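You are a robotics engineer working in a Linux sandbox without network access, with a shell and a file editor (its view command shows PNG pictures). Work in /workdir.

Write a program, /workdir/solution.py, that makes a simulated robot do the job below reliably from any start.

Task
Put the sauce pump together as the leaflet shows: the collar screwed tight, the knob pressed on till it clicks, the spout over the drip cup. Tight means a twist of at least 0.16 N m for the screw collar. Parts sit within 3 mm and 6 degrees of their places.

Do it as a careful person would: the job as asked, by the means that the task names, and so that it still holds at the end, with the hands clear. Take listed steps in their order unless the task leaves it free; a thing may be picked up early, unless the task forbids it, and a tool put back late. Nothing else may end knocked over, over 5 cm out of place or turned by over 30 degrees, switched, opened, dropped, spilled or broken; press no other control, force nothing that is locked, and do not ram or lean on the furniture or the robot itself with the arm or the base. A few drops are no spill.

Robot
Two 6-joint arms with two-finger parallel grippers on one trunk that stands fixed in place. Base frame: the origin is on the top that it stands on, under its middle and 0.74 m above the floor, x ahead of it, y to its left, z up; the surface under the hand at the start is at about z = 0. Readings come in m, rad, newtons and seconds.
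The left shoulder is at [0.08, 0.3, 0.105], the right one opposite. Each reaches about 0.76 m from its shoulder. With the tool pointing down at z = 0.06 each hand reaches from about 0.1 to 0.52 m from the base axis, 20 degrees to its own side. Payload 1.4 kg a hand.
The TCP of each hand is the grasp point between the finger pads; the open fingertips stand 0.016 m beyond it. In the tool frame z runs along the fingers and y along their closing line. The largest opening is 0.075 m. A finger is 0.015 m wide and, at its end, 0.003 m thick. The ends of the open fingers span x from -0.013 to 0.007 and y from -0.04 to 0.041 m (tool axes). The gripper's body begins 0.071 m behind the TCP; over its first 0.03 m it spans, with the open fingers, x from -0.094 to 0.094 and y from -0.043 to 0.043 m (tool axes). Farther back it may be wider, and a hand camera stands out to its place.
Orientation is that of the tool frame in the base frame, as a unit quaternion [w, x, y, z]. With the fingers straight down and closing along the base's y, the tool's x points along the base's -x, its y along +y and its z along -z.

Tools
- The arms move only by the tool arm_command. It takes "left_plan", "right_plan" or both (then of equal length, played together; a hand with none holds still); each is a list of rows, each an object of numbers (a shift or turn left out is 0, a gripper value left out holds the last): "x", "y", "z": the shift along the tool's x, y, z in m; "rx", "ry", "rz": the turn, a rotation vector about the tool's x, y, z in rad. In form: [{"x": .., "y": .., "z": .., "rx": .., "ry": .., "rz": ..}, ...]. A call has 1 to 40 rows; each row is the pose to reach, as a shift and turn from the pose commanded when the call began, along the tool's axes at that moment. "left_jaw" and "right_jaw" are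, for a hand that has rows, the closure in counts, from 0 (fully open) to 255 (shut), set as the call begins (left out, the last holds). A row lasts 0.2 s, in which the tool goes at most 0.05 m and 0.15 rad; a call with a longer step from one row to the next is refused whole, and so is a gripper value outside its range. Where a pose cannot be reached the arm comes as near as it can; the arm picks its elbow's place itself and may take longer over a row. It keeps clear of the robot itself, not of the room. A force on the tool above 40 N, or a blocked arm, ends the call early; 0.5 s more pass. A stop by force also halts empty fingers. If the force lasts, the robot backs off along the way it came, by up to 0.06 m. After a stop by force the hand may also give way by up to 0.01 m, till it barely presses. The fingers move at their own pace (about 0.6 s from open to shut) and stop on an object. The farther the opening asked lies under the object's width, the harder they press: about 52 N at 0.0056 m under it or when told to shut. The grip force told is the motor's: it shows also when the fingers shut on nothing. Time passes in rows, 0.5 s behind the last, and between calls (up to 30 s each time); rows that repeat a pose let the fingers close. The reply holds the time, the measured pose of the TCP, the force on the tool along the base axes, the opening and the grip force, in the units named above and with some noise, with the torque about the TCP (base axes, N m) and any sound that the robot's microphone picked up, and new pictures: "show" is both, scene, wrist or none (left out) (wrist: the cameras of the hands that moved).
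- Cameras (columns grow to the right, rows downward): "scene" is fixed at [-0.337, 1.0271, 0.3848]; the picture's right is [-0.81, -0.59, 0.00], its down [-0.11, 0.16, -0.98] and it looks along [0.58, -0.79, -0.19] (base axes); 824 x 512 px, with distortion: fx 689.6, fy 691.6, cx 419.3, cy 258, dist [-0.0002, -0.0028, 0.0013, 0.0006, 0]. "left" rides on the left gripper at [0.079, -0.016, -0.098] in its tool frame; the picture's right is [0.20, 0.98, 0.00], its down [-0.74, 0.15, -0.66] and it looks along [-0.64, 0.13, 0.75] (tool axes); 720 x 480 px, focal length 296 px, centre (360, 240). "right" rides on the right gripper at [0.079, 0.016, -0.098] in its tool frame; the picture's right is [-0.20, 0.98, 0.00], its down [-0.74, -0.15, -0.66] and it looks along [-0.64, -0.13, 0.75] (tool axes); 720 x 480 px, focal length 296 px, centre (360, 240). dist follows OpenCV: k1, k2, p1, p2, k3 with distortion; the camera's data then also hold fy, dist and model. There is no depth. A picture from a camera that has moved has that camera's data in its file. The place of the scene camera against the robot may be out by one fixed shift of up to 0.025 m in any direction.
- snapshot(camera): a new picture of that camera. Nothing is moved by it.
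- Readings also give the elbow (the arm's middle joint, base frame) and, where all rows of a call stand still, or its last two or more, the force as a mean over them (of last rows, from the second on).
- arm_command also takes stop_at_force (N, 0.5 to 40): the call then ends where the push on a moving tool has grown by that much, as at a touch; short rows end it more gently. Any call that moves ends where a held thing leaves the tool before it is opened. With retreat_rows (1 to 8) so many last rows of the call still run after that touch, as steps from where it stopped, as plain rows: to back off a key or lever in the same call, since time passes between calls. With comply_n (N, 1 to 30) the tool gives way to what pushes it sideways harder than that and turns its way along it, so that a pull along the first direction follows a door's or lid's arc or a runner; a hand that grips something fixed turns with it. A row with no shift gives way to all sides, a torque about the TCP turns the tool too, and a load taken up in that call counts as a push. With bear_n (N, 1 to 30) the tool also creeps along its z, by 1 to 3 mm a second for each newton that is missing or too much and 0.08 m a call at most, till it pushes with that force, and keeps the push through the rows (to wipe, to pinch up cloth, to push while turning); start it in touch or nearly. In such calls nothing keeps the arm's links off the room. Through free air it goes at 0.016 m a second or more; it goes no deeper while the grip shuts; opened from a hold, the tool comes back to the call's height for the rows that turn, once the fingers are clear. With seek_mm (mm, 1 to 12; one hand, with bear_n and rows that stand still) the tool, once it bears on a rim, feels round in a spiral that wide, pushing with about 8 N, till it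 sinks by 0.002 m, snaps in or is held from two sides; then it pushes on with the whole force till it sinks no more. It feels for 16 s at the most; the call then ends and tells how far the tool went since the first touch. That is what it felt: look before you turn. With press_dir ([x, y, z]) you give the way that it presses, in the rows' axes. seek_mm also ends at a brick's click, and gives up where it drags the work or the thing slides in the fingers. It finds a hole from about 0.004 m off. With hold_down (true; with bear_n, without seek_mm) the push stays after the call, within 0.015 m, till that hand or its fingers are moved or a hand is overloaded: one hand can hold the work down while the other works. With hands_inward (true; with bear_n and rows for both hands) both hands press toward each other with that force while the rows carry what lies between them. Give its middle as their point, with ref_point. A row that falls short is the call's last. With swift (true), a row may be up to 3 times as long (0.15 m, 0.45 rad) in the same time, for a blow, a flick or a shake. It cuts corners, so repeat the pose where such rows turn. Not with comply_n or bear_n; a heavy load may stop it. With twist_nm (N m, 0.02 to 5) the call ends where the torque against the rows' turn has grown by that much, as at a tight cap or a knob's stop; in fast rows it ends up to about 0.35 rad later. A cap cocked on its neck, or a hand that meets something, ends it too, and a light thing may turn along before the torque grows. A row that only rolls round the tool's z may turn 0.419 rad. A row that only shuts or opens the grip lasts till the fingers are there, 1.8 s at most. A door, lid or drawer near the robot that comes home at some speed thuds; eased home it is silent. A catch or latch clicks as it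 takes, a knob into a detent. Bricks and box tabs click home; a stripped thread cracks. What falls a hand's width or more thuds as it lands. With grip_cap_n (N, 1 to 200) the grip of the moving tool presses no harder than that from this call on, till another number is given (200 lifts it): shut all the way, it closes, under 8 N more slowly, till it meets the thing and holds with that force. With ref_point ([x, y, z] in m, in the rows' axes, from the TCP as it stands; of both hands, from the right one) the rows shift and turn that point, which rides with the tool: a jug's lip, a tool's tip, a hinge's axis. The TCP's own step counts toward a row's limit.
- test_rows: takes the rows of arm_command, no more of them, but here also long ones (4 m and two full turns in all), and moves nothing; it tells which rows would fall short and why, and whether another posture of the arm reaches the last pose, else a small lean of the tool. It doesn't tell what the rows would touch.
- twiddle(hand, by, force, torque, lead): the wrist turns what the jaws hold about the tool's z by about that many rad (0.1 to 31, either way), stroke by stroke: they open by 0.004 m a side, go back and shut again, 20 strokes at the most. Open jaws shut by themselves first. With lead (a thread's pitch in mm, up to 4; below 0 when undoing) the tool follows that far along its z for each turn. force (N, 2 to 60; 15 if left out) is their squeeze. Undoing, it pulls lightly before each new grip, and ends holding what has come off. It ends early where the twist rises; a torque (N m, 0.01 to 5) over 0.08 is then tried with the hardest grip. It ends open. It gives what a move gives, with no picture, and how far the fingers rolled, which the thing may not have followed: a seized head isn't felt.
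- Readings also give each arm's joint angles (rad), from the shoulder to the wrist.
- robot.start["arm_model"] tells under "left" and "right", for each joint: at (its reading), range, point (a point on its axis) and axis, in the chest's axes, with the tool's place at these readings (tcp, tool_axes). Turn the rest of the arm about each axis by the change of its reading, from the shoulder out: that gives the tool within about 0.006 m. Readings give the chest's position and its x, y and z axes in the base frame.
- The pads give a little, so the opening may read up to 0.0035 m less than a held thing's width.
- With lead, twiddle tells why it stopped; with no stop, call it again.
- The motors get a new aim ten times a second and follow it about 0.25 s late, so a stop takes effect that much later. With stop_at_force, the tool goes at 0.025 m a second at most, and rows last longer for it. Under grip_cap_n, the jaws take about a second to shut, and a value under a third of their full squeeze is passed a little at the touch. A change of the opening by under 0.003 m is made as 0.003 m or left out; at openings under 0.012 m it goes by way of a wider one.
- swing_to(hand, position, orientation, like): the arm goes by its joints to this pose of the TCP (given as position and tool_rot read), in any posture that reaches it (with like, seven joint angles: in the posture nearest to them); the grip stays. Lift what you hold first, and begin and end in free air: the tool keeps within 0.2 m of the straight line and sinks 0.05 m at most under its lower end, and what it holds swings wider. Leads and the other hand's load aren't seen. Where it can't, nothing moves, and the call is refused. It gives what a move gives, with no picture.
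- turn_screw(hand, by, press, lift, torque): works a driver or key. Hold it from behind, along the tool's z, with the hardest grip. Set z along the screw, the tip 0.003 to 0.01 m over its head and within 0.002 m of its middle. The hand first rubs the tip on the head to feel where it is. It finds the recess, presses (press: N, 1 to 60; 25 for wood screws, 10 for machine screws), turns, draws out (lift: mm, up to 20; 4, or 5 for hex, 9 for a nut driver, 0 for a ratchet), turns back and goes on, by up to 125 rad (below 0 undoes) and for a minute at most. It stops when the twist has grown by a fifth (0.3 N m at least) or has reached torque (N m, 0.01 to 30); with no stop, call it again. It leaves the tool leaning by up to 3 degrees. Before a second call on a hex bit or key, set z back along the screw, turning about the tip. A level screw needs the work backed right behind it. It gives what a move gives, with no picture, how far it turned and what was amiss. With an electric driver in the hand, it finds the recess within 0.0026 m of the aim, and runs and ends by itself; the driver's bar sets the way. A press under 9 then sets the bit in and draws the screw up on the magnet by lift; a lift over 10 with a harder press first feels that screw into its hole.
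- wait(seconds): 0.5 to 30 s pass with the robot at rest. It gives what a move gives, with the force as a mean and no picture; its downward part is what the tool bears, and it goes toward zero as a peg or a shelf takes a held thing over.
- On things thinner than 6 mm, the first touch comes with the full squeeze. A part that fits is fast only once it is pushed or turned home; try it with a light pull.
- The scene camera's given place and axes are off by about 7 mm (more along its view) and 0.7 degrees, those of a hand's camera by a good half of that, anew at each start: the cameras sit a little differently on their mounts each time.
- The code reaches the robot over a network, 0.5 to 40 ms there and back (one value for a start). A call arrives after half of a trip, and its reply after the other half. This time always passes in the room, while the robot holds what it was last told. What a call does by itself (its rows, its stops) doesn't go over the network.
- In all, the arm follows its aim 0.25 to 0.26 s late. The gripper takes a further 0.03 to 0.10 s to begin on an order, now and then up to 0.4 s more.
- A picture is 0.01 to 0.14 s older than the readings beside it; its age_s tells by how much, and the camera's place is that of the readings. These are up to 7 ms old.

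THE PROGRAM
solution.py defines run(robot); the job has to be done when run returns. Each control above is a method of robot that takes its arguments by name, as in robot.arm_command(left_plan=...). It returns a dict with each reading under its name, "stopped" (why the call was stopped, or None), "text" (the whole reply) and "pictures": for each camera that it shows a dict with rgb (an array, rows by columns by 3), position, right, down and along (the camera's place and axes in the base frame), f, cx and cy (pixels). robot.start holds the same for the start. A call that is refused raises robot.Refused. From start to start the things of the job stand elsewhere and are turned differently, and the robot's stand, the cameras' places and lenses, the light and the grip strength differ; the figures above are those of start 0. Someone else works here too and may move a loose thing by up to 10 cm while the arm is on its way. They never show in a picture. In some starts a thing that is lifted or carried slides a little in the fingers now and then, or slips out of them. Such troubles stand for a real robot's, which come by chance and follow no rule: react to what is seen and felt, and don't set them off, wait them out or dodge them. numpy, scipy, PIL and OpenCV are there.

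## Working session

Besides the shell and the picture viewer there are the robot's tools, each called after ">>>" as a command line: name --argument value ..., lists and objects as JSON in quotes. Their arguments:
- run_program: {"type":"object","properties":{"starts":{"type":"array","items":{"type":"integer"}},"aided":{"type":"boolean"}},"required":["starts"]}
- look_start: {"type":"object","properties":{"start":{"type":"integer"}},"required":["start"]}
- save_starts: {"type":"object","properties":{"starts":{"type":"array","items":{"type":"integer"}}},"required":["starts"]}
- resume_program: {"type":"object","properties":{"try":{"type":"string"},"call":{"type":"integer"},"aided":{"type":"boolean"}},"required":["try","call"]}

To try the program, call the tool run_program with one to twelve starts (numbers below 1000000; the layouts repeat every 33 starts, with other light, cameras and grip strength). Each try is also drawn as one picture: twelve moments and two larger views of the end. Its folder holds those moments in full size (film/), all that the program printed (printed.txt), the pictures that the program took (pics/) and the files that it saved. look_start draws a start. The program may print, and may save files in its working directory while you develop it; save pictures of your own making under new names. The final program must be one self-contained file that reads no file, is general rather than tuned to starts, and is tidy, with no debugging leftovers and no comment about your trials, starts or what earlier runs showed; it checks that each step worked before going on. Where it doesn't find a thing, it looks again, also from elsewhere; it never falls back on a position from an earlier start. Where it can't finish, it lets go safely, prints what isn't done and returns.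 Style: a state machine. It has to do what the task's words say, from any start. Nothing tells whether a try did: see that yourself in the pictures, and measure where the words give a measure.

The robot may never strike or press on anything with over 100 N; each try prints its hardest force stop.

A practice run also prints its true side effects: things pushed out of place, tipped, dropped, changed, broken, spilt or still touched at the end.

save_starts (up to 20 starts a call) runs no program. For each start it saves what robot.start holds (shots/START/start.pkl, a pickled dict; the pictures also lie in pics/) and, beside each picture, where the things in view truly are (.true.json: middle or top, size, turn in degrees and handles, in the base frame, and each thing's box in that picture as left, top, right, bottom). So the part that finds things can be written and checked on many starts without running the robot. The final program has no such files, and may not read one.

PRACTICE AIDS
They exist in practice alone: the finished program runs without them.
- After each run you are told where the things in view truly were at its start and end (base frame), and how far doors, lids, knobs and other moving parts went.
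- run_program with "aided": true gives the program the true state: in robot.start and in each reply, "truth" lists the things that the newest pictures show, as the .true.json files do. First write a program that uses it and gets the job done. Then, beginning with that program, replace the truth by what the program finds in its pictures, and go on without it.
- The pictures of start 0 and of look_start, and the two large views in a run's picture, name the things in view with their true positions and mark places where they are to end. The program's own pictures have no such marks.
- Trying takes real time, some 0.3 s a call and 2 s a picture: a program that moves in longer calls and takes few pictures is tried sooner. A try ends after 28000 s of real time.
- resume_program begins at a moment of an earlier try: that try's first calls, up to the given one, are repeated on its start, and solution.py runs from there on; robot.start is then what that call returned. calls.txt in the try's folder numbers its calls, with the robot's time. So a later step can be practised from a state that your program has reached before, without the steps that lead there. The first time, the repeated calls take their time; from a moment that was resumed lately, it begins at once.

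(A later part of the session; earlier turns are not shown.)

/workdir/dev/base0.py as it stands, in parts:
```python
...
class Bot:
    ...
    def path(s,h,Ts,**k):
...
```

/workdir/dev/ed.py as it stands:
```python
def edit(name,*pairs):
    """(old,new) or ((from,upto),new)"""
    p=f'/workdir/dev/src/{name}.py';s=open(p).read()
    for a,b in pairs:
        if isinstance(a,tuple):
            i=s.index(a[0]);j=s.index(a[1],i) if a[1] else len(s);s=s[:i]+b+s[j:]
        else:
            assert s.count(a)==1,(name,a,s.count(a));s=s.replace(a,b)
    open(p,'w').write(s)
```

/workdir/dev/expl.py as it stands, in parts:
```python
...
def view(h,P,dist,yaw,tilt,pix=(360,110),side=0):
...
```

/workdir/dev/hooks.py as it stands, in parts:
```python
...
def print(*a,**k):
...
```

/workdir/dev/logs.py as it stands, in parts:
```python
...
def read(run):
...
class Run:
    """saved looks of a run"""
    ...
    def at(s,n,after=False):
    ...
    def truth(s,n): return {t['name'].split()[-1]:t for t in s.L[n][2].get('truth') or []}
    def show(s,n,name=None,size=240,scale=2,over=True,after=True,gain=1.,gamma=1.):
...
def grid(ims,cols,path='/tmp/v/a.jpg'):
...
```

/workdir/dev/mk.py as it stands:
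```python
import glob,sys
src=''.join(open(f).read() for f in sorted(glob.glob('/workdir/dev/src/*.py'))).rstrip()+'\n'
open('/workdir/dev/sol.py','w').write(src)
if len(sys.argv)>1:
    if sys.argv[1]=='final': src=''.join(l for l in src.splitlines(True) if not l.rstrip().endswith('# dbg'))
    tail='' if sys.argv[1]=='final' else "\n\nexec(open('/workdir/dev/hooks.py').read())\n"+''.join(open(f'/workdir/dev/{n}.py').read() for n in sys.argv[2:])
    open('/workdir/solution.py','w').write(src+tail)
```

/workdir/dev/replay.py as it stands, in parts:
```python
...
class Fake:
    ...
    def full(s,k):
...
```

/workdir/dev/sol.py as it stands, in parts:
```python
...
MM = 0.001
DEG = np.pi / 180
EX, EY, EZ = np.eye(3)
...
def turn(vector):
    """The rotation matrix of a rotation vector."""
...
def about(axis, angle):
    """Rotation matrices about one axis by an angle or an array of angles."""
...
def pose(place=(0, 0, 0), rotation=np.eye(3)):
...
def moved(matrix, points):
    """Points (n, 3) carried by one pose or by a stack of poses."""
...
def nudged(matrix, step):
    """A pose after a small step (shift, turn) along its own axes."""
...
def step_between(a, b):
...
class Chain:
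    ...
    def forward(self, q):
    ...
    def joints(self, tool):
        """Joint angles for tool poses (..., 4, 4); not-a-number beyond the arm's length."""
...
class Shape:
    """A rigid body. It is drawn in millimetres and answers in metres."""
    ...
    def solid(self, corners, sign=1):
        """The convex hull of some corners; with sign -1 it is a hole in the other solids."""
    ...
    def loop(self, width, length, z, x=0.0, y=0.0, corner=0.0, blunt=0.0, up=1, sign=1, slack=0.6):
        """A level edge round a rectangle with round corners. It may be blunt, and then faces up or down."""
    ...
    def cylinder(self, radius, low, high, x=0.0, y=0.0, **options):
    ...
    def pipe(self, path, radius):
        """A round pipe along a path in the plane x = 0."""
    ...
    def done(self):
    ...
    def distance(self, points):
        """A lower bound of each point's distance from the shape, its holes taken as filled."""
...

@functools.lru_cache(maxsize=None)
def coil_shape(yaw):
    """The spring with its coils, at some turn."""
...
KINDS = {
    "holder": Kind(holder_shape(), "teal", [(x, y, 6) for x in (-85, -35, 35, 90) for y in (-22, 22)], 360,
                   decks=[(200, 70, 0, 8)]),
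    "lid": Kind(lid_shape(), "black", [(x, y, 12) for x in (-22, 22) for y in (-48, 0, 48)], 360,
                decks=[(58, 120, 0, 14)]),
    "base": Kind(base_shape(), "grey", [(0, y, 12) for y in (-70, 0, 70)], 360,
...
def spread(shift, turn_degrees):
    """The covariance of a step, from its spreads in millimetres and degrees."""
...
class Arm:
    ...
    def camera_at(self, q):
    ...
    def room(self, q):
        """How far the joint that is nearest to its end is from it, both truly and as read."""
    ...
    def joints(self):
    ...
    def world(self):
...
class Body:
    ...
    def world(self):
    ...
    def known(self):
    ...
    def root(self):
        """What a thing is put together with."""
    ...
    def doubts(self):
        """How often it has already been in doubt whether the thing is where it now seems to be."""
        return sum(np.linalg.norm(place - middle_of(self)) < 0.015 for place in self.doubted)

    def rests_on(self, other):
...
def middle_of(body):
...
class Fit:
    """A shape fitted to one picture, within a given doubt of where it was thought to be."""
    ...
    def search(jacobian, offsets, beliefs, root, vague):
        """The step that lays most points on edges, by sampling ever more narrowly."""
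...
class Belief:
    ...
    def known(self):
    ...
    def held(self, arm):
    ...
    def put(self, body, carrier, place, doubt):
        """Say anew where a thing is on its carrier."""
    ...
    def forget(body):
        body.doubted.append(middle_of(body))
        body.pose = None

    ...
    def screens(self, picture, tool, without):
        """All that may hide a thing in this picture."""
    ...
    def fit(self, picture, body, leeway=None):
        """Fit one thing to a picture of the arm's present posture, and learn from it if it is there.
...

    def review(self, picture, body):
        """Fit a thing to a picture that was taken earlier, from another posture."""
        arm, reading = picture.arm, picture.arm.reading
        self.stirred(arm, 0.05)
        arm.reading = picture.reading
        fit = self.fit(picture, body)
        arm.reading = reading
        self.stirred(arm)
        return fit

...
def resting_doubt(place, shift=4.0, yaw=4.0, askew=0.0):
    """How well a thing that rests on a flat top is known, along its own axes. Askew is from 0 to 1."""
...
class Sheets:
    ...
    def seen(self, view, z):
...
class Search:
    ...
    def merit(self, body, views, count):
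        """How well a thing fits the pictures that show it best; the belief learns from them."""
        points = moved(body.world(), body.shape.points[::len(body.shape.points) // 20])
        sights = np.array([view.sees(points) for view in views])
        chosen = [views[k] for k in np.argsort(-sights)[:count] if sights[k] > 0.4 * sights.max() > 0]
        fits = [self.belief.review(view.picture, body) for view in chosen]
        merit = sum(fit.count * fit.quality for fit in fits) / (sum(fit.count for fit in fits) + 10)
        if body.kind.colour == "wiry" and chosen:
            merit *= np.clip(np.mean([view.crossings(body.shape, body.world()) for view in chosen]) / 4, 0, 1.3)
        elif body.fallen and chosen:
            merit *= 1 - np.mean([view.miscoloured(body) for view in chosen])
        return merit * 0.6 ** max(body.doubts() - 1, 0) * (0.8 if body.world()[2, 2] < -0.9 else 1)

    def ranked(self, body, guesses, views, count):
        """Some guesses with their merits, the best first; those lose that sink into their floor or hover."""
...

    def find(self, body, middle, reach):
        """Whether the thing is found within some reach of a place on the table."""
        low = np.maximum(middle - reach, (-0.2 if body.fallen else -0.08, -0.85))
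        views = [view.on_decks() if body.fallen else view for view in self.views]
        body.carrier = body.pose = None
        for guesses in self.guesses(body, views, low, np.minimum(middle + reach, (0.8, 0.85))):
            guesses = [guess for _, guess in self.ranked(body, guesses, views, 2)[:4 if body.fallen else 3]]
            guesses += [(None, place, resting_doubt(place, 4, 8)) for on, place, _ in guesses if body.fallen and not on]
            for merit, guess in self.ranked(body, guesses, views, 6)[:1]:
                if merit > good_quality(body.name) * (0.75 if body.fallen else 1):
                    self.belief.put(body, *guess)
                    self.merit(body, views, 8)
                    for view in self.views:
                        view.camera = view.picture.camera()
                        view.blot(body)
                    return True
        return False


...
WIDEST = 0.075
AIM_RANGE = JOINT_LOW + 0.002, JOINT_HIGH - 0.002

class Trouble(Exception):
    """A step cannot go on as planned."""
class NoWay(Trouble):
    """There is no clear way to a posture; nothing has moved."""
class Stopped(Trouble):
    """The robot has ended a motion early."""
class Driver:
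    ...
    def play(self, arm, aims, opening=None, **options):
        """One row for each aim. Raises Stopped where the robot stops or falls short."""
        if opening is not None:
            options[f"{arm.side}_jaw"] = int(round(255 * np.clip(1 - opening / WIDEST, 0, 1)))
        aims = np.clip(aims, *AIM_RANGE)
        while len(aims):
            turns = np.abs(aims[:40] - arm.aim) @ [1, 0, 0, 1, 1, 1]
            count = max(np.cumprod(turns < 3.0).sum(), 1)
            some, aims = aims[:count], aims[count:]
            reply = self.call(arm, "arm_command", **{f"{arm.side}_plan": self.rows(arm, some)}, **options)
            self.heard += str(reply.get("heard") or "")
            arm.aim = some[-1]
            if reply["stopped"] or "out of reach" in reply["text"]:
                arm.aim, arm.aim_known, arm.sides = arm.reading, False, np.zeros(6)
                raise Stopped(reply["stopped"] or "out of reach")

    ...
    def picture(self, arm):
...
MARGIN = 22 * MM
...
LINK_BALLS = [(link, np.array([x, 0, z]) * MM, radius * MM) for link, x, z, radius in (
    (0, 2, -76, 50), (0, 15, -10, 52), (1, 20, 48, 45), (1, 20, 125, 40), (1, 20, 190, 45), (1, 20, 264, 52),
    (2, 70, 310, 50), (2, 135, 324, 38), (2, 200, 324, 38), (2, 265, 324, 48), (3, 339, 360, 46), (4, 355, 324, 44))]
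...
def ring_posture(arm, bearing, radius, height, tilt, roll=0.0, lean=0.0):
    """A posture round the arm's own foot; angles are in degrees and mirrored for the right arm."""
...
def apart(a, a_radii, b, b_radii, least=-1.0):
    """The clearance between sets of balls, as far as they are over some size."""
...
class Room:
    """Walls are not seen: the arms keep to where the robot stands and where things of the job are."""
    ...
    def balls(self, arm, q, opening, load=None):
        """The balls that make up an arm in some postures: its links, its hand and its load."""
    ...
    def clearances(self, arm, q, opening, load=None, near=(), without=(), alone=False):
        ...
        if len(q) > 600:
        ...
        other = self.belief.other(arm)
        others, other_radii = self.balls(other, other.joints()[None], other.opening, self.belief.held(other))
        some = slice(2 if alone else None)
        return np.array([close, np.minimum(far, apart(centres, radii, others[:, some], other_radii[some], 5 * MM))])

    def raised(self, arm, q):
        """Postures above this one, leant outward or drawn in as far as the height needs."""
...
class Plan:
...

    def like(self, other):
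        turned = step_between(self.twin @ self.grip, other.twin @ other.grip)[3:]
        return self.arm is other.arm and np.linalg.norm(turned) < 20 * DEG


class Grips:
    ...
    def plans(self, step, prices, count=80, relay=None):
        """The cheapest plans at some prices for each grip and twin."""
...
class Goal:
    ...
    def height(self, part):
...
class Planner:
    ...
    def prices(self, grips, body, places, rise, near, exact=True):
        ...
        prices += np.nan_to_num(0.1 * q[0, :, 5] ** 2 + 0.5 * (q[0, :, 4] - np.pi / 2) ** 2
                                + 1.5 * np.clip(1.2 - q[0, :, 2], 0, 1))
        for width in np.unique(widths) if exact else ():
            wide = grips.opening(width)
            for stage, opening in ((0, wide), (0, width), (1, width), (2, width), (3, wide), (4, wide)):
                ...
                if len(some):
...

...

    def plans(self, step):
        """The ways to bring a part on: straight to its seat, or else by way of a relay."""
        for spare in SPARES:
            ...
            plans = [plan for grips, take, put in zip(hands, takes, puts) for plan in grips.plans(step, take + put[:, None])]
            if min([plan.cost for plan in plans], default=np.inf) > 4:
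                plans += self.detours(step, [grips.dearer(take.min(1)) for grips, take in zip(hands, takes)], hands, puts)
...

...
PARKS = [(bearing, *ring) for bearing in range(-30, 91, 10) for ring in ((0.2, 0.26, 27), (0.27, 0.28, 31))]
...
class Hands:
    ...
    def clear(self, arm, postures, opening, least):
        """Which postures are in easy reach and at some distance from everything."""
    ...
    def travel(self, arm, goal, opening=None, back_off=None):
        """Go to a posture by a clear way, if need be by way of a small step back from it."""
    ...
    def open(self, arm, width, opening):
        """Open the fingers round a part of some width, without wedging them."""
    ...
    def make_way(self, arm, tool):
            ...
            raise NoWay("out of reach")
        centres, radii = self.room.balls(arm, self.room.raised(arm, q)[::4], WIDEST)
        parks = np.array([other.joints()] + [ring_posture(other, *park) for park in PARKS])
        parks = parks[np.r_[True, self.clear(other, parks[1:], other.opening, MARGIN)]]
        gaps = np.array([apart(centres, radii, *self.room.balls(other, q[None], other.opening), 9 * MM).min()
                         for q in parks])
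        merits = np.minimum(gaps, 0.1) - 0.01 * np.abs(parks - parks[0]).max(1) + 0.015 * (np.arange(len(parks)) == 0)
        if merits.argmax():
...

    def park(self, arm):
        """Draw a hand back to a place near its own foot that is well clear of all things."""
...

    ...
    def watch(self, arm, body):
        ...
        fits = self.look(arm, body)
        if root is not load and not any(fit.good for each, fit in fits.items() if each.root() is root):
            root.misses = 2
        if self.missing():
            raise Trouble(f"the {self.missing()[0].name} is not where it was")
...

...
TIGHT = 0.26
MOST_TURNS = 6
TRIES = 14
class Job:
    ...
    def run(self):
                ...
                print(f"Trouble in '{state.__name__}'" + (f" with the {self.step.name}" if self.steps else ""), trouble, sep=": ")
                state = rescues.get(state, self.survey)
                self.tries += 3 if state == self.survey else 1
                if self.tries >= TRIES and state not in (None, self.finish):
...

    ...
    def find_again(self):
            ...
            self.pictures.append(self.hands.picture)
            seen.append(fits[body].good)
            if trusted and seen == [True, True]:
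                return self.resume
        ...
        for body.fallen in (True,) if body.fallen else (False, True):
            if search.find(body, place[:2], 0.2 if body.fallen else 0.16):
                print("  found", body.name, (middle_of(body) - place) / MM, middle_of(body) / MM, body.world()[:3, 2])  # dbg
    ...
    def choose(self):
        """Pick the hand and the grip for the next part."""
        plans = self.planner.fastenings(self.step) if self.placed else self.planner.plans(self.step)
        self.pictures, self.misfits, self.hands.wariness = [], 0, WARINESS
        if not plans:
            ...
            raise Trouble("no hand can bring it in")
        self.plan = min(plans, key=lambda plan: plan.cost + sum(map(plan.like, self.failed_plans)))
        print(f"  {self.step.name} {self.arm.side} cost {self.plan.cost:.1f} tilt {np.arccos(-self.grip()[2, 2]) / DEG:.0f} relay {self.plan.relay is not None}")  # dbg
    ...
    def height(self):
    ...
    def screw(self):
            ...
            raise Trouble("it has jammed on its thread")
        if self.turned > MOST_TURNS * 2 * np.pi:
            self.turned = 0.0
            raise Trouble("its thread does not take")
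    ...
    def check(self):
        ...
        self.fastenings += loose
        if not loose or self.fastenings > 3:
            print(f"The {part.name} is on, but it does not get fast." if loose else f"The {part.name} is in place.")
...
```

```bash
cd /workdir/dev; export OMP_NUM_THREADS=1; cat > t_meet2.py <<'E'
from logs import *
import re,collections
def piece(*f):
    s=Shape();[g(s) for g in f];return s.done()
col=piece(lambda s:s.cylinder(50,0,45,edges=""),lambda s:s.cylinder(36,45,130,edges=""))
mast=piece(lambda s:s.pipe([(0,0,100),(-130,0,520)],22))
pl=piece(*[lambda s,y=y:s.solid(list(itertools.product((25,95),(y-101,y+101),(0,6)))) for y in (-300,300)])
def cats(B,room,arm,q):
    other=B.other(arm);c,r=room.balls(arm,q,arm.opening);oc,orr=room.balls(other,other.joints()[None],other.opening)
    D=lambda sh:(sh.distance(c[:,5:].reshape(-1,3)).reshape(len(c),-1)-r[5:]).min()
    return np.array([apart(c[:,12:],r[12:],c[:,:2],r[:2]).min(),apart(c[:,12:],r[12:],c[:,2:5],r[2:5]).min(),apart(c[:,5:],r[5:],oc[:,:2],orr[:2]).min(),apart(c[:,5:],r[5:],oc[:,2:],orr[2:]).min(),D(col),D(mast),D(pl)])*1e3
names='ownbase ownupper otherbase otherarm column mast plates'.split();print(names)
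allp=[]
for d in sorted(glob.glob('/workdir/runs/02[34]_start*')):
    run=os.path.basename(d);R=Run(run);L=R.L;B=R.B;room=Room(B);best=np.full(7,999.);prev=L[0][2]
    for a in B.arms.values(): a.error[:]=0
    for n,(name,k,r) in enumerate(L):
        if name in('arm_command','test_rows'):
            side=[s for s in ('left','right') if s+'_plan' in k][0];arm=B.arms[side]
            m=re.search(r"row (\d+): the arm would meet the robot's body; short by ([\d.]+) m",r['text'])
            if m and n<760:
                for a in B.arms.values(): a.read(prev)
                row=k[side+'_plan'][int(m[1])-1];tool=arm.chain.forward(arm.reading)@pose([row[x] for x in 'xyz'],turn(np.array([row[x] for x in ('rx','ry','rz')])))
                print('  NEG',run,n,m[2],np.round(cats(B,room,arm,arm.chain.joints(tool)[None])))
            elif name=='arm_command' and 'out of reach' not in r['text']:
                for a in B.arms.values(): a.read(r)
                best=np.minimum(best,cats(B,room,arm,arm.reading[None]))
        if 'left_position' in r: prev=r
    print(run,np.round(best))
E
python t_meet2.py | awk '!/NEG/ || (c[$2]++<6)'
```

```text
['ownbase', 'ownupper', 'otherbase', 'otherarm', 'column', 'mast', 'plates']
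  NEG 023_start0 655 0.006 [261. 216.  26.  30.  41.  68.  16.]
023_start0 [33. 36. 29.  5. 43. 43. 29.]
023_start1 [136.  66.  78.  39.  19.  37.  61.]
023_start2 [137.  72. 249. 159.  73.  64. 189.]
023_start25 [37. 49. 55. -7. 27. 40. 49.]
023_start3 [  9.  20.  78. -10.  44.  62.   9.]
023_start4 [ 13.  21. 130.  44.  55.  62.  28.]
023_start5 [ 27.  18. 142.  97.  73.  64.  51.]
023_start6 [ 5. 24. 35. 41. 23. 44. 24.]
024_start10 [25. 13. 88.  3. 48. 62. 16.]
  NEG 024_start11 89 0.028 [319. 220.  40.  32.  44.  31.  21.]
  NEG 024_start11 98 0.029 [298. 225.  39.  44.  46.  71.  26.]
  NEG 024_start11 106 0.033 [309. 239.  40.  40.  46.  69.  23.]
  NEG 024_start11 110 0.004 [296. 231.  53.  63.  57.  81.  50.]
  NEG 024_start11 111 0.004 [296. 231.  53.  63.  57.  81.  50.]
  NEG 024_start11 112 0.004 [296. 231.  53.  63.  57.  81.  50.]
024_start11 [138.  63.  38.  21.  41.  19.  52.]
024_start12 [ 5. 18. 92. 46. 28. 43. 36.]
024_start13 [20. 35. 82. 11. 13. 29. 36.]
024_start14 [ 7.  9. 38. 31. 47. 65. 23.]
024_start7 [ 3. 25. 92.  4. 21. 37. 22.]
024_start8 [ 27.  39.  37. -10.  22.  40.  27.]
  NEG 024_start9 89 0.016 [ 12.  46. 349. 356.  47.  71.  28.]
  NEG 024_start9 349 0.004 [ 29.  44. 569. 414. 241. 280.  44.]
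  NEG 024_start9 350 0.004 [ 31.  46. 571. 417. 243. 283.  42.]
  NEG 024_start9 351 0.004 [ 32.  46. 570. 416. 242. 282.  42.]
  NEG 024_start9 352 0.015 [ 27.  40. 577. 423. 250. 288.  37.]
  NEG 024_start9 353 0.016 [ 27.  40. 577. 423. 250. 288.  37.]
024_start9 [ 10.   1. 117.  64.  17.  36.  18.]
```

```bash
cd /workdir/dev; export OMP_NUM_THREADS=1; python - <<'E'
import re
s=open('t_meet2.py').read()
s=s.replace("def cats(","""def bx(x0,x1,h): return piece(*[lambda s,y=y:s.solid(list(itertools.product((x0,x1),(y-101,y+101),(0,h)))) for y in (-300,300)])
def cap(x,z,l): return piece(*[lambda s,y=y:s.pipe([(x,y-l,z),(x,y+l,z)],10) for y in (-300,300)])
SH=[bx(25,95,40),bx(25,95,79),bx(-60,95,79),cap(60,10,100),cap(60,30,80),cap(30,30,80),cap(60,40,60)]
def cats(""")
s=re.sub(r"return np.array\(\[apart.*\n","return np.array([D(x) for x in SH])*1e3\n",s)
s=s.replace("02[34]_start*","02[234]_start*").replace("for a in B.arms.values(): a.error[:]=0","for a in B.arms.values(): a.error[:]=0")
open('t_meet3.py','w').write(s)
E
python t_meet3.py | awk '!/NEG/ || (c[$2]++<5)'
```

```text
['ownbase', 'ownupper', 'otherbase', 'otherarm', 'column', 'mast', 'plates']
022_start10 [ 14.  13. -32.  44.  46.  28.  51.]
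022_start14 [12. -1. -9. 33. 36. 41. 42.]
022_start19 [33. 16. 16. 45. 51. 58. 58.]
022_start25 [17. -6. -6. 53. 35. 63. 33.]
  NEG 022_start3 551 0.004 [ 8. -5. -5. 28. 25. 44. 36.]
  NEG 022_start3 552 0.008 [ 6. -5. -5. 27. 24. 45. 32.]
  NEG 022_start3 553 0.007 [ 7. -4. -4. 27. 25. 46. 33.]
  NEG 022_start3 554 0.008 [ 7. -4. -4. 27. 25. 46. 33.]
  NEG 022_start3 555 0.007 [ 7. -4. -4. 27. 25. 46. 33.]
022_start3 [10.  0.  0. 35. 31. 47. 37.]
022_start8 [15.  4.  4. 28. 34. 46. 41.]
  NEG 023_start0 655 0.006 [13.  1.  1. 17. 30. 38. 42.]
023_start0 [24. 10. 10. 30. 39. 46. 49.]
023_start1 [40. 19. 19. 65. 55. 60. 63.]
023_start2 [155. 118. 118. 183. 170. 182. 161.]
023_start25 [34. 17. 17. 48. 53. 55. 51.]
023_start3 [ 2. -9. -9. 24. 28. 47. 32.]
023_start4 [18.  5.  5. 53. 43. 60. 45.]
023_start5 [ 46.  25.  25.  90.  82. 106.  75.]
023_start6 [16.  5.  5. 38. 41. 62. 41.]
024_start10 [16. 16. 16. 40. 45. 73. 49.]
  NEG 024_start11 89 0.028 [ 2. -9. -9.  9. 22. 19. 30.]
  NEG 024_start11 98 0.029 [ 1. -5. -5. 13. 21. 21. 33.]
  NEG 024_start11 106 0.033 [ 3. -4. -4.  9. 23. 23. 34.]
  NEG 024_start11 110 0.004 [16.  5.  5. 41. 26. 37. 45.]
  NEG 024_start11 111 0.004 [16.  5.  5. 41. 26. 37. 45.]
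024_start11 [18. -1. -1. 39. 24. 25. 39.]
024_start12 [20.  4.  4. 59. 50. 73. 43.]
024_start13 [23. -9. -9. 46. 32. 32. 27.]
024_start14 [14. -1. -7. 33. 35. 43. 43.]
024_start7 [11.  3.  3. 34. 36. 54. 40.]
024_start8 [13.  4.  4. 28. 32. 45. 41.]
  NEG 024_start9 89 0.016 [  5. -16. -28.  24.  24.  11.  25.]
  NEG 024_start9 349 0.004 [10. -4. -4. 42. 30. 48. 29.]
  NEG 024_start9 350 0.004 [ 8. -3. -3. 41. 30. 48. 30.]
  NEG 024_start9 351 0.004 [ 8. -3. -3. 41. 30. 48. 31.]
  NEG 024_start9 352 0.015 [ 3. -8. -8. 37. 23. 42. 26.]
024_start9 [18. -2. -2. 25. 37. 29. 39.]
```

```bash
cd /workdir/dev; export OMP_NUM_THREADS=1; rm -f drops.txt; cat > x.py <<'E'
from ed import edit
edit('c_models',
('''    """The trunk and the plates under the two arms."""''','''    """The trunk, the plates under the two arms, and the room that the robot leaves over these."""'''),
('''(y - 101, y + 101), (0, 6))))
''','''(y - 101, y + 101), (0, 6))))
        shape.pipe([(60, y - 80, 30), (60, y + 80, 30)], 32)
'''),
('''    if socket:
        shape.cylinder(16, 0, socket, sign=-1, edges="low")
''','''    if socket:
        shape.cylinder(16, 0, socket, sign=-1, edges="low")
    if seam:
        shape.loop(2 * radius, 2 * radius, socket, corner=radius)
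'''),
('def bush_shape(radius, height, socket):','def bush_shape(radius, height, socket, seam=False):'),
)
E
python x.py; python mk.py; cat > t_flip.py <<'E'
from logs import *
SEAM=bush_shape(21,17.4,10.8,True)
def test(R,n,name):
    B,pic,w=R.at(n,True);b=B.bodies[name];arm=pic.arm;cam=arm.camera_at(arm.joints())
    if not b.known(): return
    d=np.linalg.norm(middle_of(b)-cam[:3,3])
    if d>0.22: return
    out=[]
    for shape in [b.shape]+[SEAM]*(name=='collar'):
        for place in (b.world(),b.world()@pose(2*b.shape.middle,about(EX,np.pi))):
            f=Fit(pic,cam,shape,place,B.screens(pic,arm.world(),b),spread(2,3));out.append('%.2f/%.0f'%(f.quality,f.count))
    print(n,name,'d %.0f up %.2f'%(d*1e3,b.world()[2,2]),getattr(b.carrier,'side',getattr(b.carrier,'name','')),*out)
for a in sys.argv[1:]:
    run,name,n0,n1=a.split(':');R=Run(run);print(run)
    for n in sorted(R.looks):
        if int(n0)<=n<=int(n1) and name in R.looks[n][2]: test(R,n,name)
E
python t_flip.py 024_start7:collar:0:680 024_start8:knob:0:2000 024_start9:knob:0:2000 024_start9:collar:0:2000 024_start14:collar:0:2000 024_start10:cup:0:300  024_start7:cup:0:300
```

```text
024_start7
587 collar d 173 up 1.00  0.70/105 0.42/172 0.68/109 0.41/169
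589 collar d 177 up 1.00  0.69/105 0.40/175 0.67/107 0.39/168
595 collar d 137 up 1.00 left 0.60/99 0.36/160 0.61/108 0.38/171
605 collar d 212 up 0.89  0.08/150 0.05/212 0.05/175 0.04/236
631 collar d 173 up 0.00  0.72/125 0.70/152 0.59/153 0.65/183
637 collar d 135 up -0.03 left 0.45/58 0.56/101 0.31/83 0.45/103
643 collar d 136 up 1.00 left 0.41/50 0.37/94 0.26/77 0.34/99
645 collar d 136 up 1.00 left 0.61/47 0.65/98 0.40/72 0.48/102
647 collar d 136 up 1.00 left 0.60/47 0.68/98 0.39/72 0.44/103
649 collar d 136 up 1.00 left 0.60/47 0.68/98 0.40/71 0.56/121
651 collar d 136 up 1.00 left 0.60/47 0.67/98 0.39/72 0.54/124
668 collar d 169 up 1.00 barrel 0.59/88 0.61/97 0.44/118 0.49/126
672 collar d 173 up 1.00 barrel 0.50/135 0.40/177 0.39/165 0.40/204
674 collar d 175 up 1.00 barrel 0.48/130 0.38/174 0.36/157 0.39/202
024_start8
725 knob d 168 up 1.00  0.53/91 0.12/105
727 knob d 169 up 1.00  0.54/92 0.19/109
733 knob d 131 up 1.00 right 0.55/82 0.23/90
763 knob d 207 up 0.97  0.26/66 0.25/102
777 knob d 204 up 0.96  0.25/84 0.44/105
788 knob d 181 up 0.96  0.17/94 0.24/101
024_start9
877 knob d 169 up 1.00  0.48/97 0.13/102
879 knob d 167 up 1.00  0.48/97 0.12/107
885 knob d 130 up 1.00 right 0.45/84 0.24/93
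914 knob d 180 up -1.00  0.53/122 0.37/62
916 knob d 168 up -1.00  0.49/122 0.37/62
927 knob d 131 up -1.00 right 0.49/103 0.28/45
931 knob d 131 up -0.02 right 0.55/100 0.54/40
934 knob d 131 up -0.01 right 0.55/104 0.32/44
943 knob d 174 up -0.02  0.38/124 0.56/60
948 knob d 180 up -0.03  0.51/76 0.26/76
951 knob d 176 up -0.03  0.48/78 0.27/92
957 knob d 137 up -0.10 left 0.49/88 0.24/94
965 knob d 137 up 1.00 left 0.56/88 0.39/85
967 knob d 137 up 1.00 left 0.58/88 0.36/86
974 knob d 137 up 1.00 left 0.56/88 0.39/84
976 knob d 138 up 1.00 left 0.56/88 0.37/85
978 knob d 138 up 1.00 left 0.52/87 0.34/84
984 knob d 138 up 1.00 left 0.52/87 0.31/86
986 knob d 138 up 1.00 left 0.56/87 0.33/88
988 knob d 138 up 1.00 left 0.44/83 0.34/83
994 knob d 138 up 1.00 left 0.46/87 0.34/86
996 knob d 138 up 1.00 left 0.47/88 0.33/84
1005 knob d 172 up 1.00 plunger 0.52/91 0.16/90
1010 knob d 161 up 1.00 plunger 0.47/93 0.12/109
1012 knob d 165 up 1.00 plunger 0.45/90 0.11/115
1042 knob d 165 up 1.00 plunger 0.45/94 0.14/107
024_start9
612 collar d 173 up 1.00  0.50/159 0.33/198 0.45/187 0.26/225
614 collar d 173 up 1.00  0.48/154 0.30/197 0.43/182 0.23/223
622 collar d 137 up 1.00 right 0.51/124 0.34/162 0.45/150 0.29/191
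630 collar d 137 up 1.00 right 0.37/125 0.26/158 0.34/150 0.22/188
632 collar d 137 up 1.00 right 0.39/122 0.27/155 0.35/148 0.22/184
634 collar d 137 up 1.00 right 0.36/124 0.26/155 0.32/151 0.21/184
636 collar d 137 up 1.00 right 0.41/123 0.28/156 0.35/151 0.23/184
841 collar d 174 up 1.00 barrel 0.28/134 0.23/168 0.18/150 0.19/192
859 collar d 199 up 1.00 barrel 0.22/138 0.16/204 0.18/161 0.13/219
024_start14
424 collar d 171 up 1.00  0.58/148 0.38/203 0.53/175 0.30/232
426 collar d 172 up 1.00  0.60/153 0.38/212 0.54/179 0.30/242
432 collar d 132 up 1.00 left 0.54/121 0.33/174 0.49/148 0.28/202
438 collar d 132 up 1.00 left 0.49/122 0.30/172 0.44/149 0.26/200
440 collar d 132 up 1.00 left 0.47/122 0.28/171 0.42/150 0.24/198
442 collar d 132 up 1.00 left 0.49/123 0.28/172 0.44/151 0.24/199
642 collar d 172 up 1.00 barrel 0.30/135 0.19/184 0.24/165 0.13/172
657 collar d 190 up 1.00 barrel 0.22/121 0.14/180 0.20/145 0.12/193
024_start10
85 cup d 173 up 1.00  0.73/176 0.77/135
87 cup d 173 up 1.00  0.73/178 0.77/135
93 cup d 134 up 1.00 left 0.55/143 0.53/117
123 cup d 174 up 1.00  0.48/173 0.51/130
125 cup d 171 up 1.00  0.46/170 0.52/129
131 cup d 133 up 1.00 right 0.53/139 0.58/115
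137 cup d 132 up 1.00 right 0.46/118 0.44/76
139 cup d 132 up 1.00 right 0.49/120 0.48/79
146 cup d 165 up 1.00 base 0.59/130 0.63/82
024_start7
85 cup d 176 up 1.00  0.56/173 0.61/134
87 cup d 178 up 1.00  0.63/177 0.63/128
95 cup d 139 up 1.00 left 0.63/142 0.68/97
126 cup d 179 up 1.00  0.51/132 0.54/126
128 cup d 179 up 1.00  0.48/131 0.51/126
130 cup d 181 up 1.00  0.52/131 0.51/126
136 cup d 141 up 1.00 left 0.47/143 0.49/87
142 cup d 141 up 1.00 left 0.42/131 0.43/95
144 cup d 140 up 1.00 left 0.44/135 0.42/104
146 cup d 140 up 1.00 left 0.47/135 0.51/92
148 cup d 140 up 1.00 left 0.44/128 0.30/91
150 cup d 140 up 1.00 left 0.52/89 0.52/92
167 cup d 140 up 1.00 left 0.52/89 0.52/93
169 cup d 140 up 1.00 left 0.41/141 0.45/92
171 cup d 141 up 1.00 left 0.50/88 0.50/102
173 cup d 141 up 1.00 left 0.49/88 0.50/93
180 cup d 182 up 1.00 base 0.45/163 0.43/111
```

```bash
cd /workdir/dev; export OMP_NUM_THREADS=1; cat > x.py <<'E'
from ed import edit
edit('c_models',
('''    if seam:
        shape.loop(2 * radius, 2 * radius, socket, corner=radius)
''',''),
('def bush_shape(radius, height, socket, seam=False):','def bush_shape(radius, height, socket):'),
)
edit('e_belief',
('''        """How often it has already been in doubt whether the thing is where it now seems to be."""
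        return sum(np.linalg.norm(place - middle_of(self)) < 0.015 for place in self.doubted)
''','''        """How often it has already been in doubt whether a small thing lies as it now seems to."""
        ends, small = self.ends(), not len(self.kind.decks)
        return small * sum(np.linalg.norm(others - ends, axis=1).max() < 0.015 for others in self.doubted)

    def ends(self):
        return moved(self.world(), self.shape.middle + np.outer((-0.02, 0.02), EZ))
'''),
('''        body.doubted.append(middle_of(body))
''','''        body.doubted.append(body.ends())
'''),
('''    def review(self''','''    def turn_over(self, picture, body):
        """Take a thing to lie the other way round if it then fits a picture clearly better. Tells whether it does."""
        arm, other = picture.arm, body.world() @ pose(2 * body.shape.middle, about(EX, np.pi))
        camera, screens = arm.camera_at(arm.joints()), self.screens(picture, arm.world(), body)
        fits = [Fit(picture, camera, body.shape, place, screens, spread(2, 3)) for place in (body.world(), other)]
        own, rival = (max(fit.count * (fit.quality - 0.22), 0) for fit in fits)
        if rival > 1.05 * own + 5:
            self.put(body, None, nudged(other, fits[1].step), spread(3, 5))
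        return rival > 1.05 * own + 5

    def review(self'''),
)
edit('f_search',
('''        fits = [self.belief.review(view.picture, body) for view in chosen]
''','''        parts = [each for each in self.belief.known() if each.root() is body]
        fits = [self.belief.review(view.picture, part) for view in chosen for part in parts or [body]]
'''),
('''(0.8 if body.world()[2, 2] < -0.9 else 1)''','''(0.8 if body.world()[2, 2] < -0.9 and body.name != "knob" else 1)'''),
('''    def find(self, body, middle, reach):
        """Whether the thing is found within some reach of a place on the table."""
''','''    def find(self, body, middle, reach, places=()):
        """Whether the thing is found within some reach of a point on the table, or at one of some places."""
'''),
('''            guesses = [guess for _, guess in self.ranked(body, guesses, views, 2)[:4 if body.fallen else 3]]
''','''            guesses = [guess for _, guess in self.ranked(body, guesses, views, 2)[:4 if body.fallen else 3]]
            guesses += [(None, place, resting_doubt(place)) for place in places]
'''),
)
edit('g_driver',
('''                raise Stopped(reply["stopped"] or "out of reach")''',
'''                raise Stopped(reply["stopped"] or (IN_THE_WAY if "the other arm" in reply["text"] else "out of reach"))'''),
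('''AIM_RANGE =''','''IN_THE_WAY = "the other arm is in the way"
AIM_RANGE ='''),
)
edit('h_room',
('''        others, other_radii = self.balls(other, other.joints()[None], other.opening, self.belief.held(other))
        some = slice(2 if alone else None)
        return np.array([close, np.minimum(far, apart(centres, radii, others[:, some], other_radii[some], 5 * MM))])
''','''        others, other_radii = self.balls(other, other.joints()[None], other.opening, self.belief.held(other))
        some, (radii, other_radii) = slice(2 if alone else None), (padded(all_radii)[5:], padded(other_radii))
        return np.array([close, np.minimum(far, apart(centres, radii, others[:, some], other_radii[some], 5 * MM))])
'''),
('''@functools.lru_cache(maxsize=None)
def load_balls''','''def padded(radii):
    """An arm's balls as the robot sees them when it keeps the arms apart: with a thicker wrist."""
    return radii + 22 * MM * (np.arange(len(radii)) == len(LINK_BALLS) - 2)


@functools.lru_cache(maxsize=None)
def load_balls'''),
)
edit('i_planner',
('''    def like(self, other):
        turned = step_between(self.twin @ self.grip, other.twin @ other.grip)[3:]
        return self.arm is other.arm and np.linalg.norm(turned) < 20 * DEG
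''','''    def price(self, failed):
        """The cost, and more for each like plan that has failed."""
        turns = [step_between(self.twin @ self.grip, other.twin @ other.grip)[3:] for other in failed if other.arm is self.arm]
        return self.cost + sum(0.5 + (np.linalg.norm(turned) < 20 * DEG) for turned in turns)
'''),
('''    def plans(self, step):
''','''    def plans(self, step, failed=()):
'''),
('''min([plan.cost for plan in plans], default''','''min([plan.price(failed) for plan in plans], default'''),
('''                                + 1.5 * np.clip(1.2 - q[0, :, 2], 0, 1))
''','''                                + 1.5 * np.clip(1.2 - q[0, :, 2], 0, 1))
        prices += 2.5 * np.clip(tools[:, 2, :3] @ arm.mount[:3, 2] + 0.1, 0, 1)
'''),
)
edit('j_hands',
('''        centres, radii = self.room.balls(arm, self.room.raised(arm, q)[::4], WIDEST)
''','''        ends = [self.room.raised(arm, end)[::4] for end in (arm.joints(), q)]
        centres, radii = self.room.balls(arm, np.concatenate([*ends, np.linspace(ends[0][-1], ends[1][-1], 6)]), WIDEST)
'''),
('''        gaps = np.array([apart(centres, radii, *self.room.balls(other, q[None], other.opening), 9 * MM).min()
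                         for q in parks])
        merits = np.minimum(gaps, 0.1)''','''        gaps = np.array([apart(centres, padded(radii), *self.room.balls(other, q[None], other.opening), 9 * MM).min()
                         for q in parks])
        merits = np.minimum(gaps, 0.12)'''),
('''    def park(self, arm):''','''    def step_aside(self, arm):
        """Swing a hand out to its own side."""
        parks = np.array([ring_posture(arm, *park) for park in PARKS if park[0] >= 40])
        for q in parks[self.clear(arm, parks, arm.opening, MARGIN)][:6]:
            with contextlib.suppress(Trouble):
                return self.travel(arm, q)

    def park(self, arm):'''),
('''        if root is not load and not any(fit.good for each, fit in fits.items() if each.root() is root):
            root.misses = 2
''','''        if body.fallen and body.carrier is None and body.name in ("collar", "knob"):
            if self.belief.turn_over(self.picture, body):
                raise Trouble("it lies the other way round")
        own = [fit for each, fit in fits.items() if each.root() is root]
        if root is not load and not any(fit.good for fit in own):
            if sum(fit.count for fit in own) < 15 + 60 * (root.name == "base"):
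                raise NoWay(f"the {body.name} is out of sight from there")
            root.misses = 2
'''),
)
edit('k_job',
('''                state = rescues.get(state, self.survey)
''','''                if str(trouble) == IN_THE_WAY and self.plan is not None:
                    self.hands.step_aside(self.belief.other(self.arm))
                state = rescues.get(state, self.survey)
'''),
('''        body.doubted.append(middle_of(body))
''','''        before = [body.world()] * (body.name == "base")
        body.doubted.append(body.ends())
'''),
('''            seen.append(fits[body].good)
''','''            seen.append(fits[body].good or sum(fit.good for each, fit in fits.items() if each.root() is body) > 1)
'''),
('''0.2 if body.fallen else 0.16):''','''0.2 if body.fallen else 0.16, before):'''),
('''self.planner.plans(self.step)
''','''self.planner.plans(self.step, self.failed_plans)
'''),
('''key=lambda plan: plan.cost + sum(map(plan.like, self.failed_plans)))''','''key=lambda plan: plan.price(self.failed_plans))'''),
('''        if self.turned > MOST_TURNS * 2 * np.pi:
''','''        idling = self.turned > 2 * 2 * np.pi and self.height() > self.step.rest - 1.5 * MM
        if idling or self.turned > MOST_TURNS * 2 * np.pi:
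'''),
('MOST_TURNS = 6','MOST_TURNS = 4.5'),
('self.fastenings > 3:','self.fastenings > 2:'),
)
E
python x.py; python mk.py; grep -n "spout\|Trouble\|found" /workdir/runs/024_start10/dbg.txt | tail -32 | cut -c1-170; echo;  grep -n "spout\|Trouble\|found" /workdir/runs/024_start7/dbg.txt | tail -32 | cut -c1-170; cat t_fall.py | head -40
```

```text
16:Trouble in 'carry' with the cup: test drop
21:  found cup [-43.61  78.94   9.89] [263.63 144.54   9.89] [ 0. -0.  1.]
150:Trouble in 'carry' with the ball: test drop
155:  found ball [25.14 27.59  7.95] [463.5  167.57   7.95] [ 0. -0.  1.]
190:Trouble in 'carry' with the spring: it seems to have slid in the fingers
224:Trouble in 'carry' with the plunger: stopped in row 5 (right hand): the held thing left the tool; the commanded pose is now the measured one
229:  found plunger [ 45.82 -65.16  42.47] [ 502.18 -175.31   42.47] [-0.  0.  1.]
405:  spout right cost 5.8 tilt 22 relay True
414:   TEST DROP spout [ 404.42 -338.36  181.65]
415:Trouble in 'carry' with the spout: test drop
420:  found spout [ 67.   -77.    11.58] [ 483.61 -403.37   11.58] [0.98 0.15 0.08]
423:  spout right cost 7.5 tilt 5 relay False
426:Trouble in 'approach' with the spout: the spout is not where it was
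430:  found spout [-15.24  54.26  17.18] [ 476.85 -349.42   17.18] [0.97 0.19 0.15]
433:  spout right cost 11.5 tilt 9 relay True
435:Trouble in 'approach' with the spout: the spout is not where it was
443:Trouble in 'choose' with the spout: no hand can bring it in
448:Trouble in 'choose' with the spout: no hand can bring it in
453:Trouble in 'choose' with the spout: no hand can bring it in
458:Trouble in 'choose' with the spout: no hand can bring it in
461:Not done: spout

624:Trouble in 'check' with the collar: it does not sit right
753:Trouble in 'screw' with the collar: its thread does not take
849:Trouble in 'screw' with the collar: its thread does not take
950:Trouble in 'screw' with the collar: its thread does not take
954:Trouble in 'check' with the collar: it does not sit right
1082:Trouble in 'screw' with the collar: its thread does not take
1161:  spout left cost 3.5 tilt 54 relay False
1171:   TEST DROP spout [348.13 -11.2  171.27]
1172:Trouble in 'carry' with the spout: test drop
1181:Trouble in 'choose' with the spout: no hand can bring it in
1186:Trouble in 'choose' with the spout: no hand can bring it in
1191:  spout left cost 10.8 tilt 7 relay True
1195:Trouble in 'approach' with the spout: the spout is not where it was
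1199:  found spout [70.07 47.   10.45] [-130.61  396.35   10.45] [ 0.06 -0.99  0.08]
1202:  spout left cost 14.7 tilt 5 relay True
1204:Trouble in 'approach' with the spout: the spout is not where it was
1208:  found spout [  4.57 -80.16  13.71] [-126.04  316.18   13.71] [ 0.06 -1.    0.07]
1211:  spout left cost 10.1 tilt 5 relay True
1213:Trouble in 'approach' with the spout: the spout is not where it was
1217:  found spout [60.2  75.96 11.29] [-65.84 392.14  11.29] [0.07 0.99 0.08]
1220:  spout left cost 10.0 tilt 5 relay True
1222:Trouble in 'approach' with the spout: the spout is not where it was
1226:  found spout [-28.55 135.16  78.59] [-94.4  527.31  78.59] [0.14 0.04 0.99]
1229:  spout left cost 8.0 tilt 36 relay True
1231:Trouble in 'approach' with the spout: the spout is not where it was
1235:  found spout [-31.59 -15.33  14.78] [-125.99  511.98   14.78] [0.06 1.   0.08]
1238:  spout left cost 8.9 tilt 8 relay True
1240:Trouble in 'approach' with the spout: the spout is not where it was
1244:  found spout [  0.4  -47.73  15.85] [-125.58  464.25   15.85] [ 0.03 -1.    0.06]
1247:  spout left cost 13.5 tilt 13 relay True
1249:Trouble in 'approach' with the spout: the spout is not where it was
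1252:Not done: collar, spout
from t_plan import *
only=os.environ.get('ONLY')
for s in map(int,sys.argv[1:]):
    rng=np.random.default_rng(s);B,R,P=setup(s);out=[];t=time.time()
    if not B.bodies['base'].known(): continue
    for st in STEPS:
        b=B.bodies[st.name]
        if b.known() and len(b.kind.rests)>1 and (st.name!='spout' or B.bodies['holder'].known()):
            at=b.world()[:2,3];at=at+(B.bodies['base'].world()[:2,3]-at)*rng.uniform(0,.7)
            for k in range(50):
                r=rng.integers(1,len(b.kind.rests));p=upright(*(at+rng.normal(size=2)*.05),0,rng.uniform(0,6.3))@b.kind.rests[r]
                pts=moved(p,b.shape.points[::10])
                if min(o.shape.distance(moved(inverse(o.world()),pts)).min() for o in B.known() if o is not b)>.005: break
            B.put(b,None,p,spread(1,1));b.fallen=True;txt=st.name[:3]+str(r);t1=time.time()
            for k in range(5 if not only or st.name in only else 0):
                pl=sorted(P.plans(st),key=lambda p:p.cost)
                if not pl: txt+=' NONE(%.2f,%.2f)'%tuple(b.world()[:2,3]);break
                p=pl[0];txt+=' %s%.0f'%(p.arm.side[0],p.cost)
                if p.relay is None: break
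                txt+='>%.1f'%p.relay[2,2];B.put(b,None,p.relay,spread(1,1))
            out.append(txt+' %ds'%(time.time()-t1))
        B.put(b,B.bodies[st.carrier],st.seat,spread(1,1))
    print(s,' | '.join(out),flush=True)
```

```bash
cd /workdir/dev; export OMP_NUM_THREADS=1; sed -n 412,437p /workdir/runs/024_start10/dbg.txt | cut -c1-150; sed -n 1170,1196p /workdir/runs/024_start7/dbg.txt | cut -c1-150; cat > x.py <<'E'
from logs import *
ims=[]
for run,lo in (('024_start10',0),('024_start7',0)):
    R=Run(run);ns=sorted(R.looks)
    t=[(n,R.truth(n).get('spout')) for n in ns[-70:]];t=[(n,x) for n,x in t if x]
    print(run,t[-1][0],t[-1][1]['centre'],t[-1][1]['tilt'],t[-1][1]['yaw'],t[-1][1]['foot_top_z'])
    print([ (n,R.looks[n][2]) for n in ns[-45:] if R.looks[n][2]][:24])
E
python x.py
```

```text
   held [ 1.23  0.69  0.64  0.39 -0.29 -0.86] spo0.45/191 hol0.22/363 hold 0.44/0.44
1213 #786 carry
   TEST DROP spout [ 404.42 -338.36  181.65]
Trouble in 'carry' with the spout: test drop
1219 #790 take_up
1220 #791 back_away
1224 #793 resume
1224 #793 find_again
  found spout [ 67.   -77.    11.58] [ 483.61 -403.37   11.58] [0.98 0.15 0.08]
1250 #813 resume
1250 #813 choose
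  spout right cost 7.5 tilt 5 relay False
1250 #813 approach
   align [11.26 -0.06 -2.17] 2.7 spo0.21/277
Trouble in 'approach' with the spout: the spout is not where it was
1266 #821 back_away
1269 #822 resume
1269 #822 find_again
  found spout [-15.24  54.26  17.18] [ 476.85 -349.42   17.18] [0.97 0.19 0.15]
1291 #840 resume
1291 #840 choose
  spout right cost 11.5 tilt 9 relay True
1291 #840 approach
Trouble in 'approach' with the spout: the spout is not where it was
1303 #843 back_away
1306 #844 resume
5612 #3208 carry
   TEST DROP spout [348.13 -11.2  171.27]
Trouble in 'carry' with the spout: test drop
5617 #3212 take_up
5618 #3213 back_away
5621 #3215 resume
5621 #3215 find_again
5650 #3235 survey
  missing []
5713 #3296 resume
5713 #3296 choose
Trouble in 'choose' with the spout: no hand can bring it in
5713 #3296 survey
  missing []
5792 #3365 resume
5792 #3365 choose
Trouble in 'choose' with the spout: no hand can bring it in
5792 #3365 survey
  missing []
5850 #3422 resume
5850 #3422 choose
  spout left cost 10.8 tilt 7 relay True
5850 #3422 approach
   align [-3.13  2.6  -0.21] 2.9 spo0.24/210
   align [ 0.76  2.51 -0.5 ] 0.3 spo0.25/218
Trouble in 'approach' with the spout: the spout is not where it was
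5873 #3433 back_away
024_start10 1127 [0.482, -0.4, 0.017] 100 -172.0 [-0.008, 0.041]
[]
024_start7 3579 [0.441, -0.114, 0.017] 100 -149.0 [-0.008, 0.041]
[(3429, ['spout']), (3431, ['spout']), (3433, ['spout']), (3437, ['spout']), (3440, ['spout']), (3443, ['spout']), (3446, ['spout']), (3450, ['spout']), (3453, ['spout']), (3459, ['spout']), (3463, ['spout']), (3466, ['spout']), (3469, ['spout']), (3472, ['spout']), (3475, ['spout']), (3478, ['spout']), (3482, ['spout']), (3486, ['spout']), (3489, ['spout']), (3492, ['spout']), (3495, ['spout']), (3498, ['spout']), (3501, ['spout']), (3508, ['spout'])]
```

```bash
cd /workdir/dev; export OMP_NUM_THREADS=1; cat > x.py <<'E'
from logs import *
R=Run('024_start10');ns=[n for n in sorted(R.looks) if 793<=n<=843];print(ns)
ims=[]
for n in ns:
    try: ims.append(R.show(n,'spout',200,1.8))
    except Exception as e: print(n,e)
grid(ims[:16],4)
for r in KINDS['spout'].rests: print(r[:3,2],moved(r,KINDS['spout'].shape.middle[None])*1e3)
E
python x.py
```

```text
[797, 800, 803, 806, 809, 813, 816, 819, 821, 825, 828, 831, 834, 837, 840, 843]
[0. 0. 1.] [[  0.  -28.6  69. ]]
[1.   0.   0.08] [[ 0.    0.   11.58]]
[-1.    0.    0.08] [[ 0.    0.   11.58]]
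```

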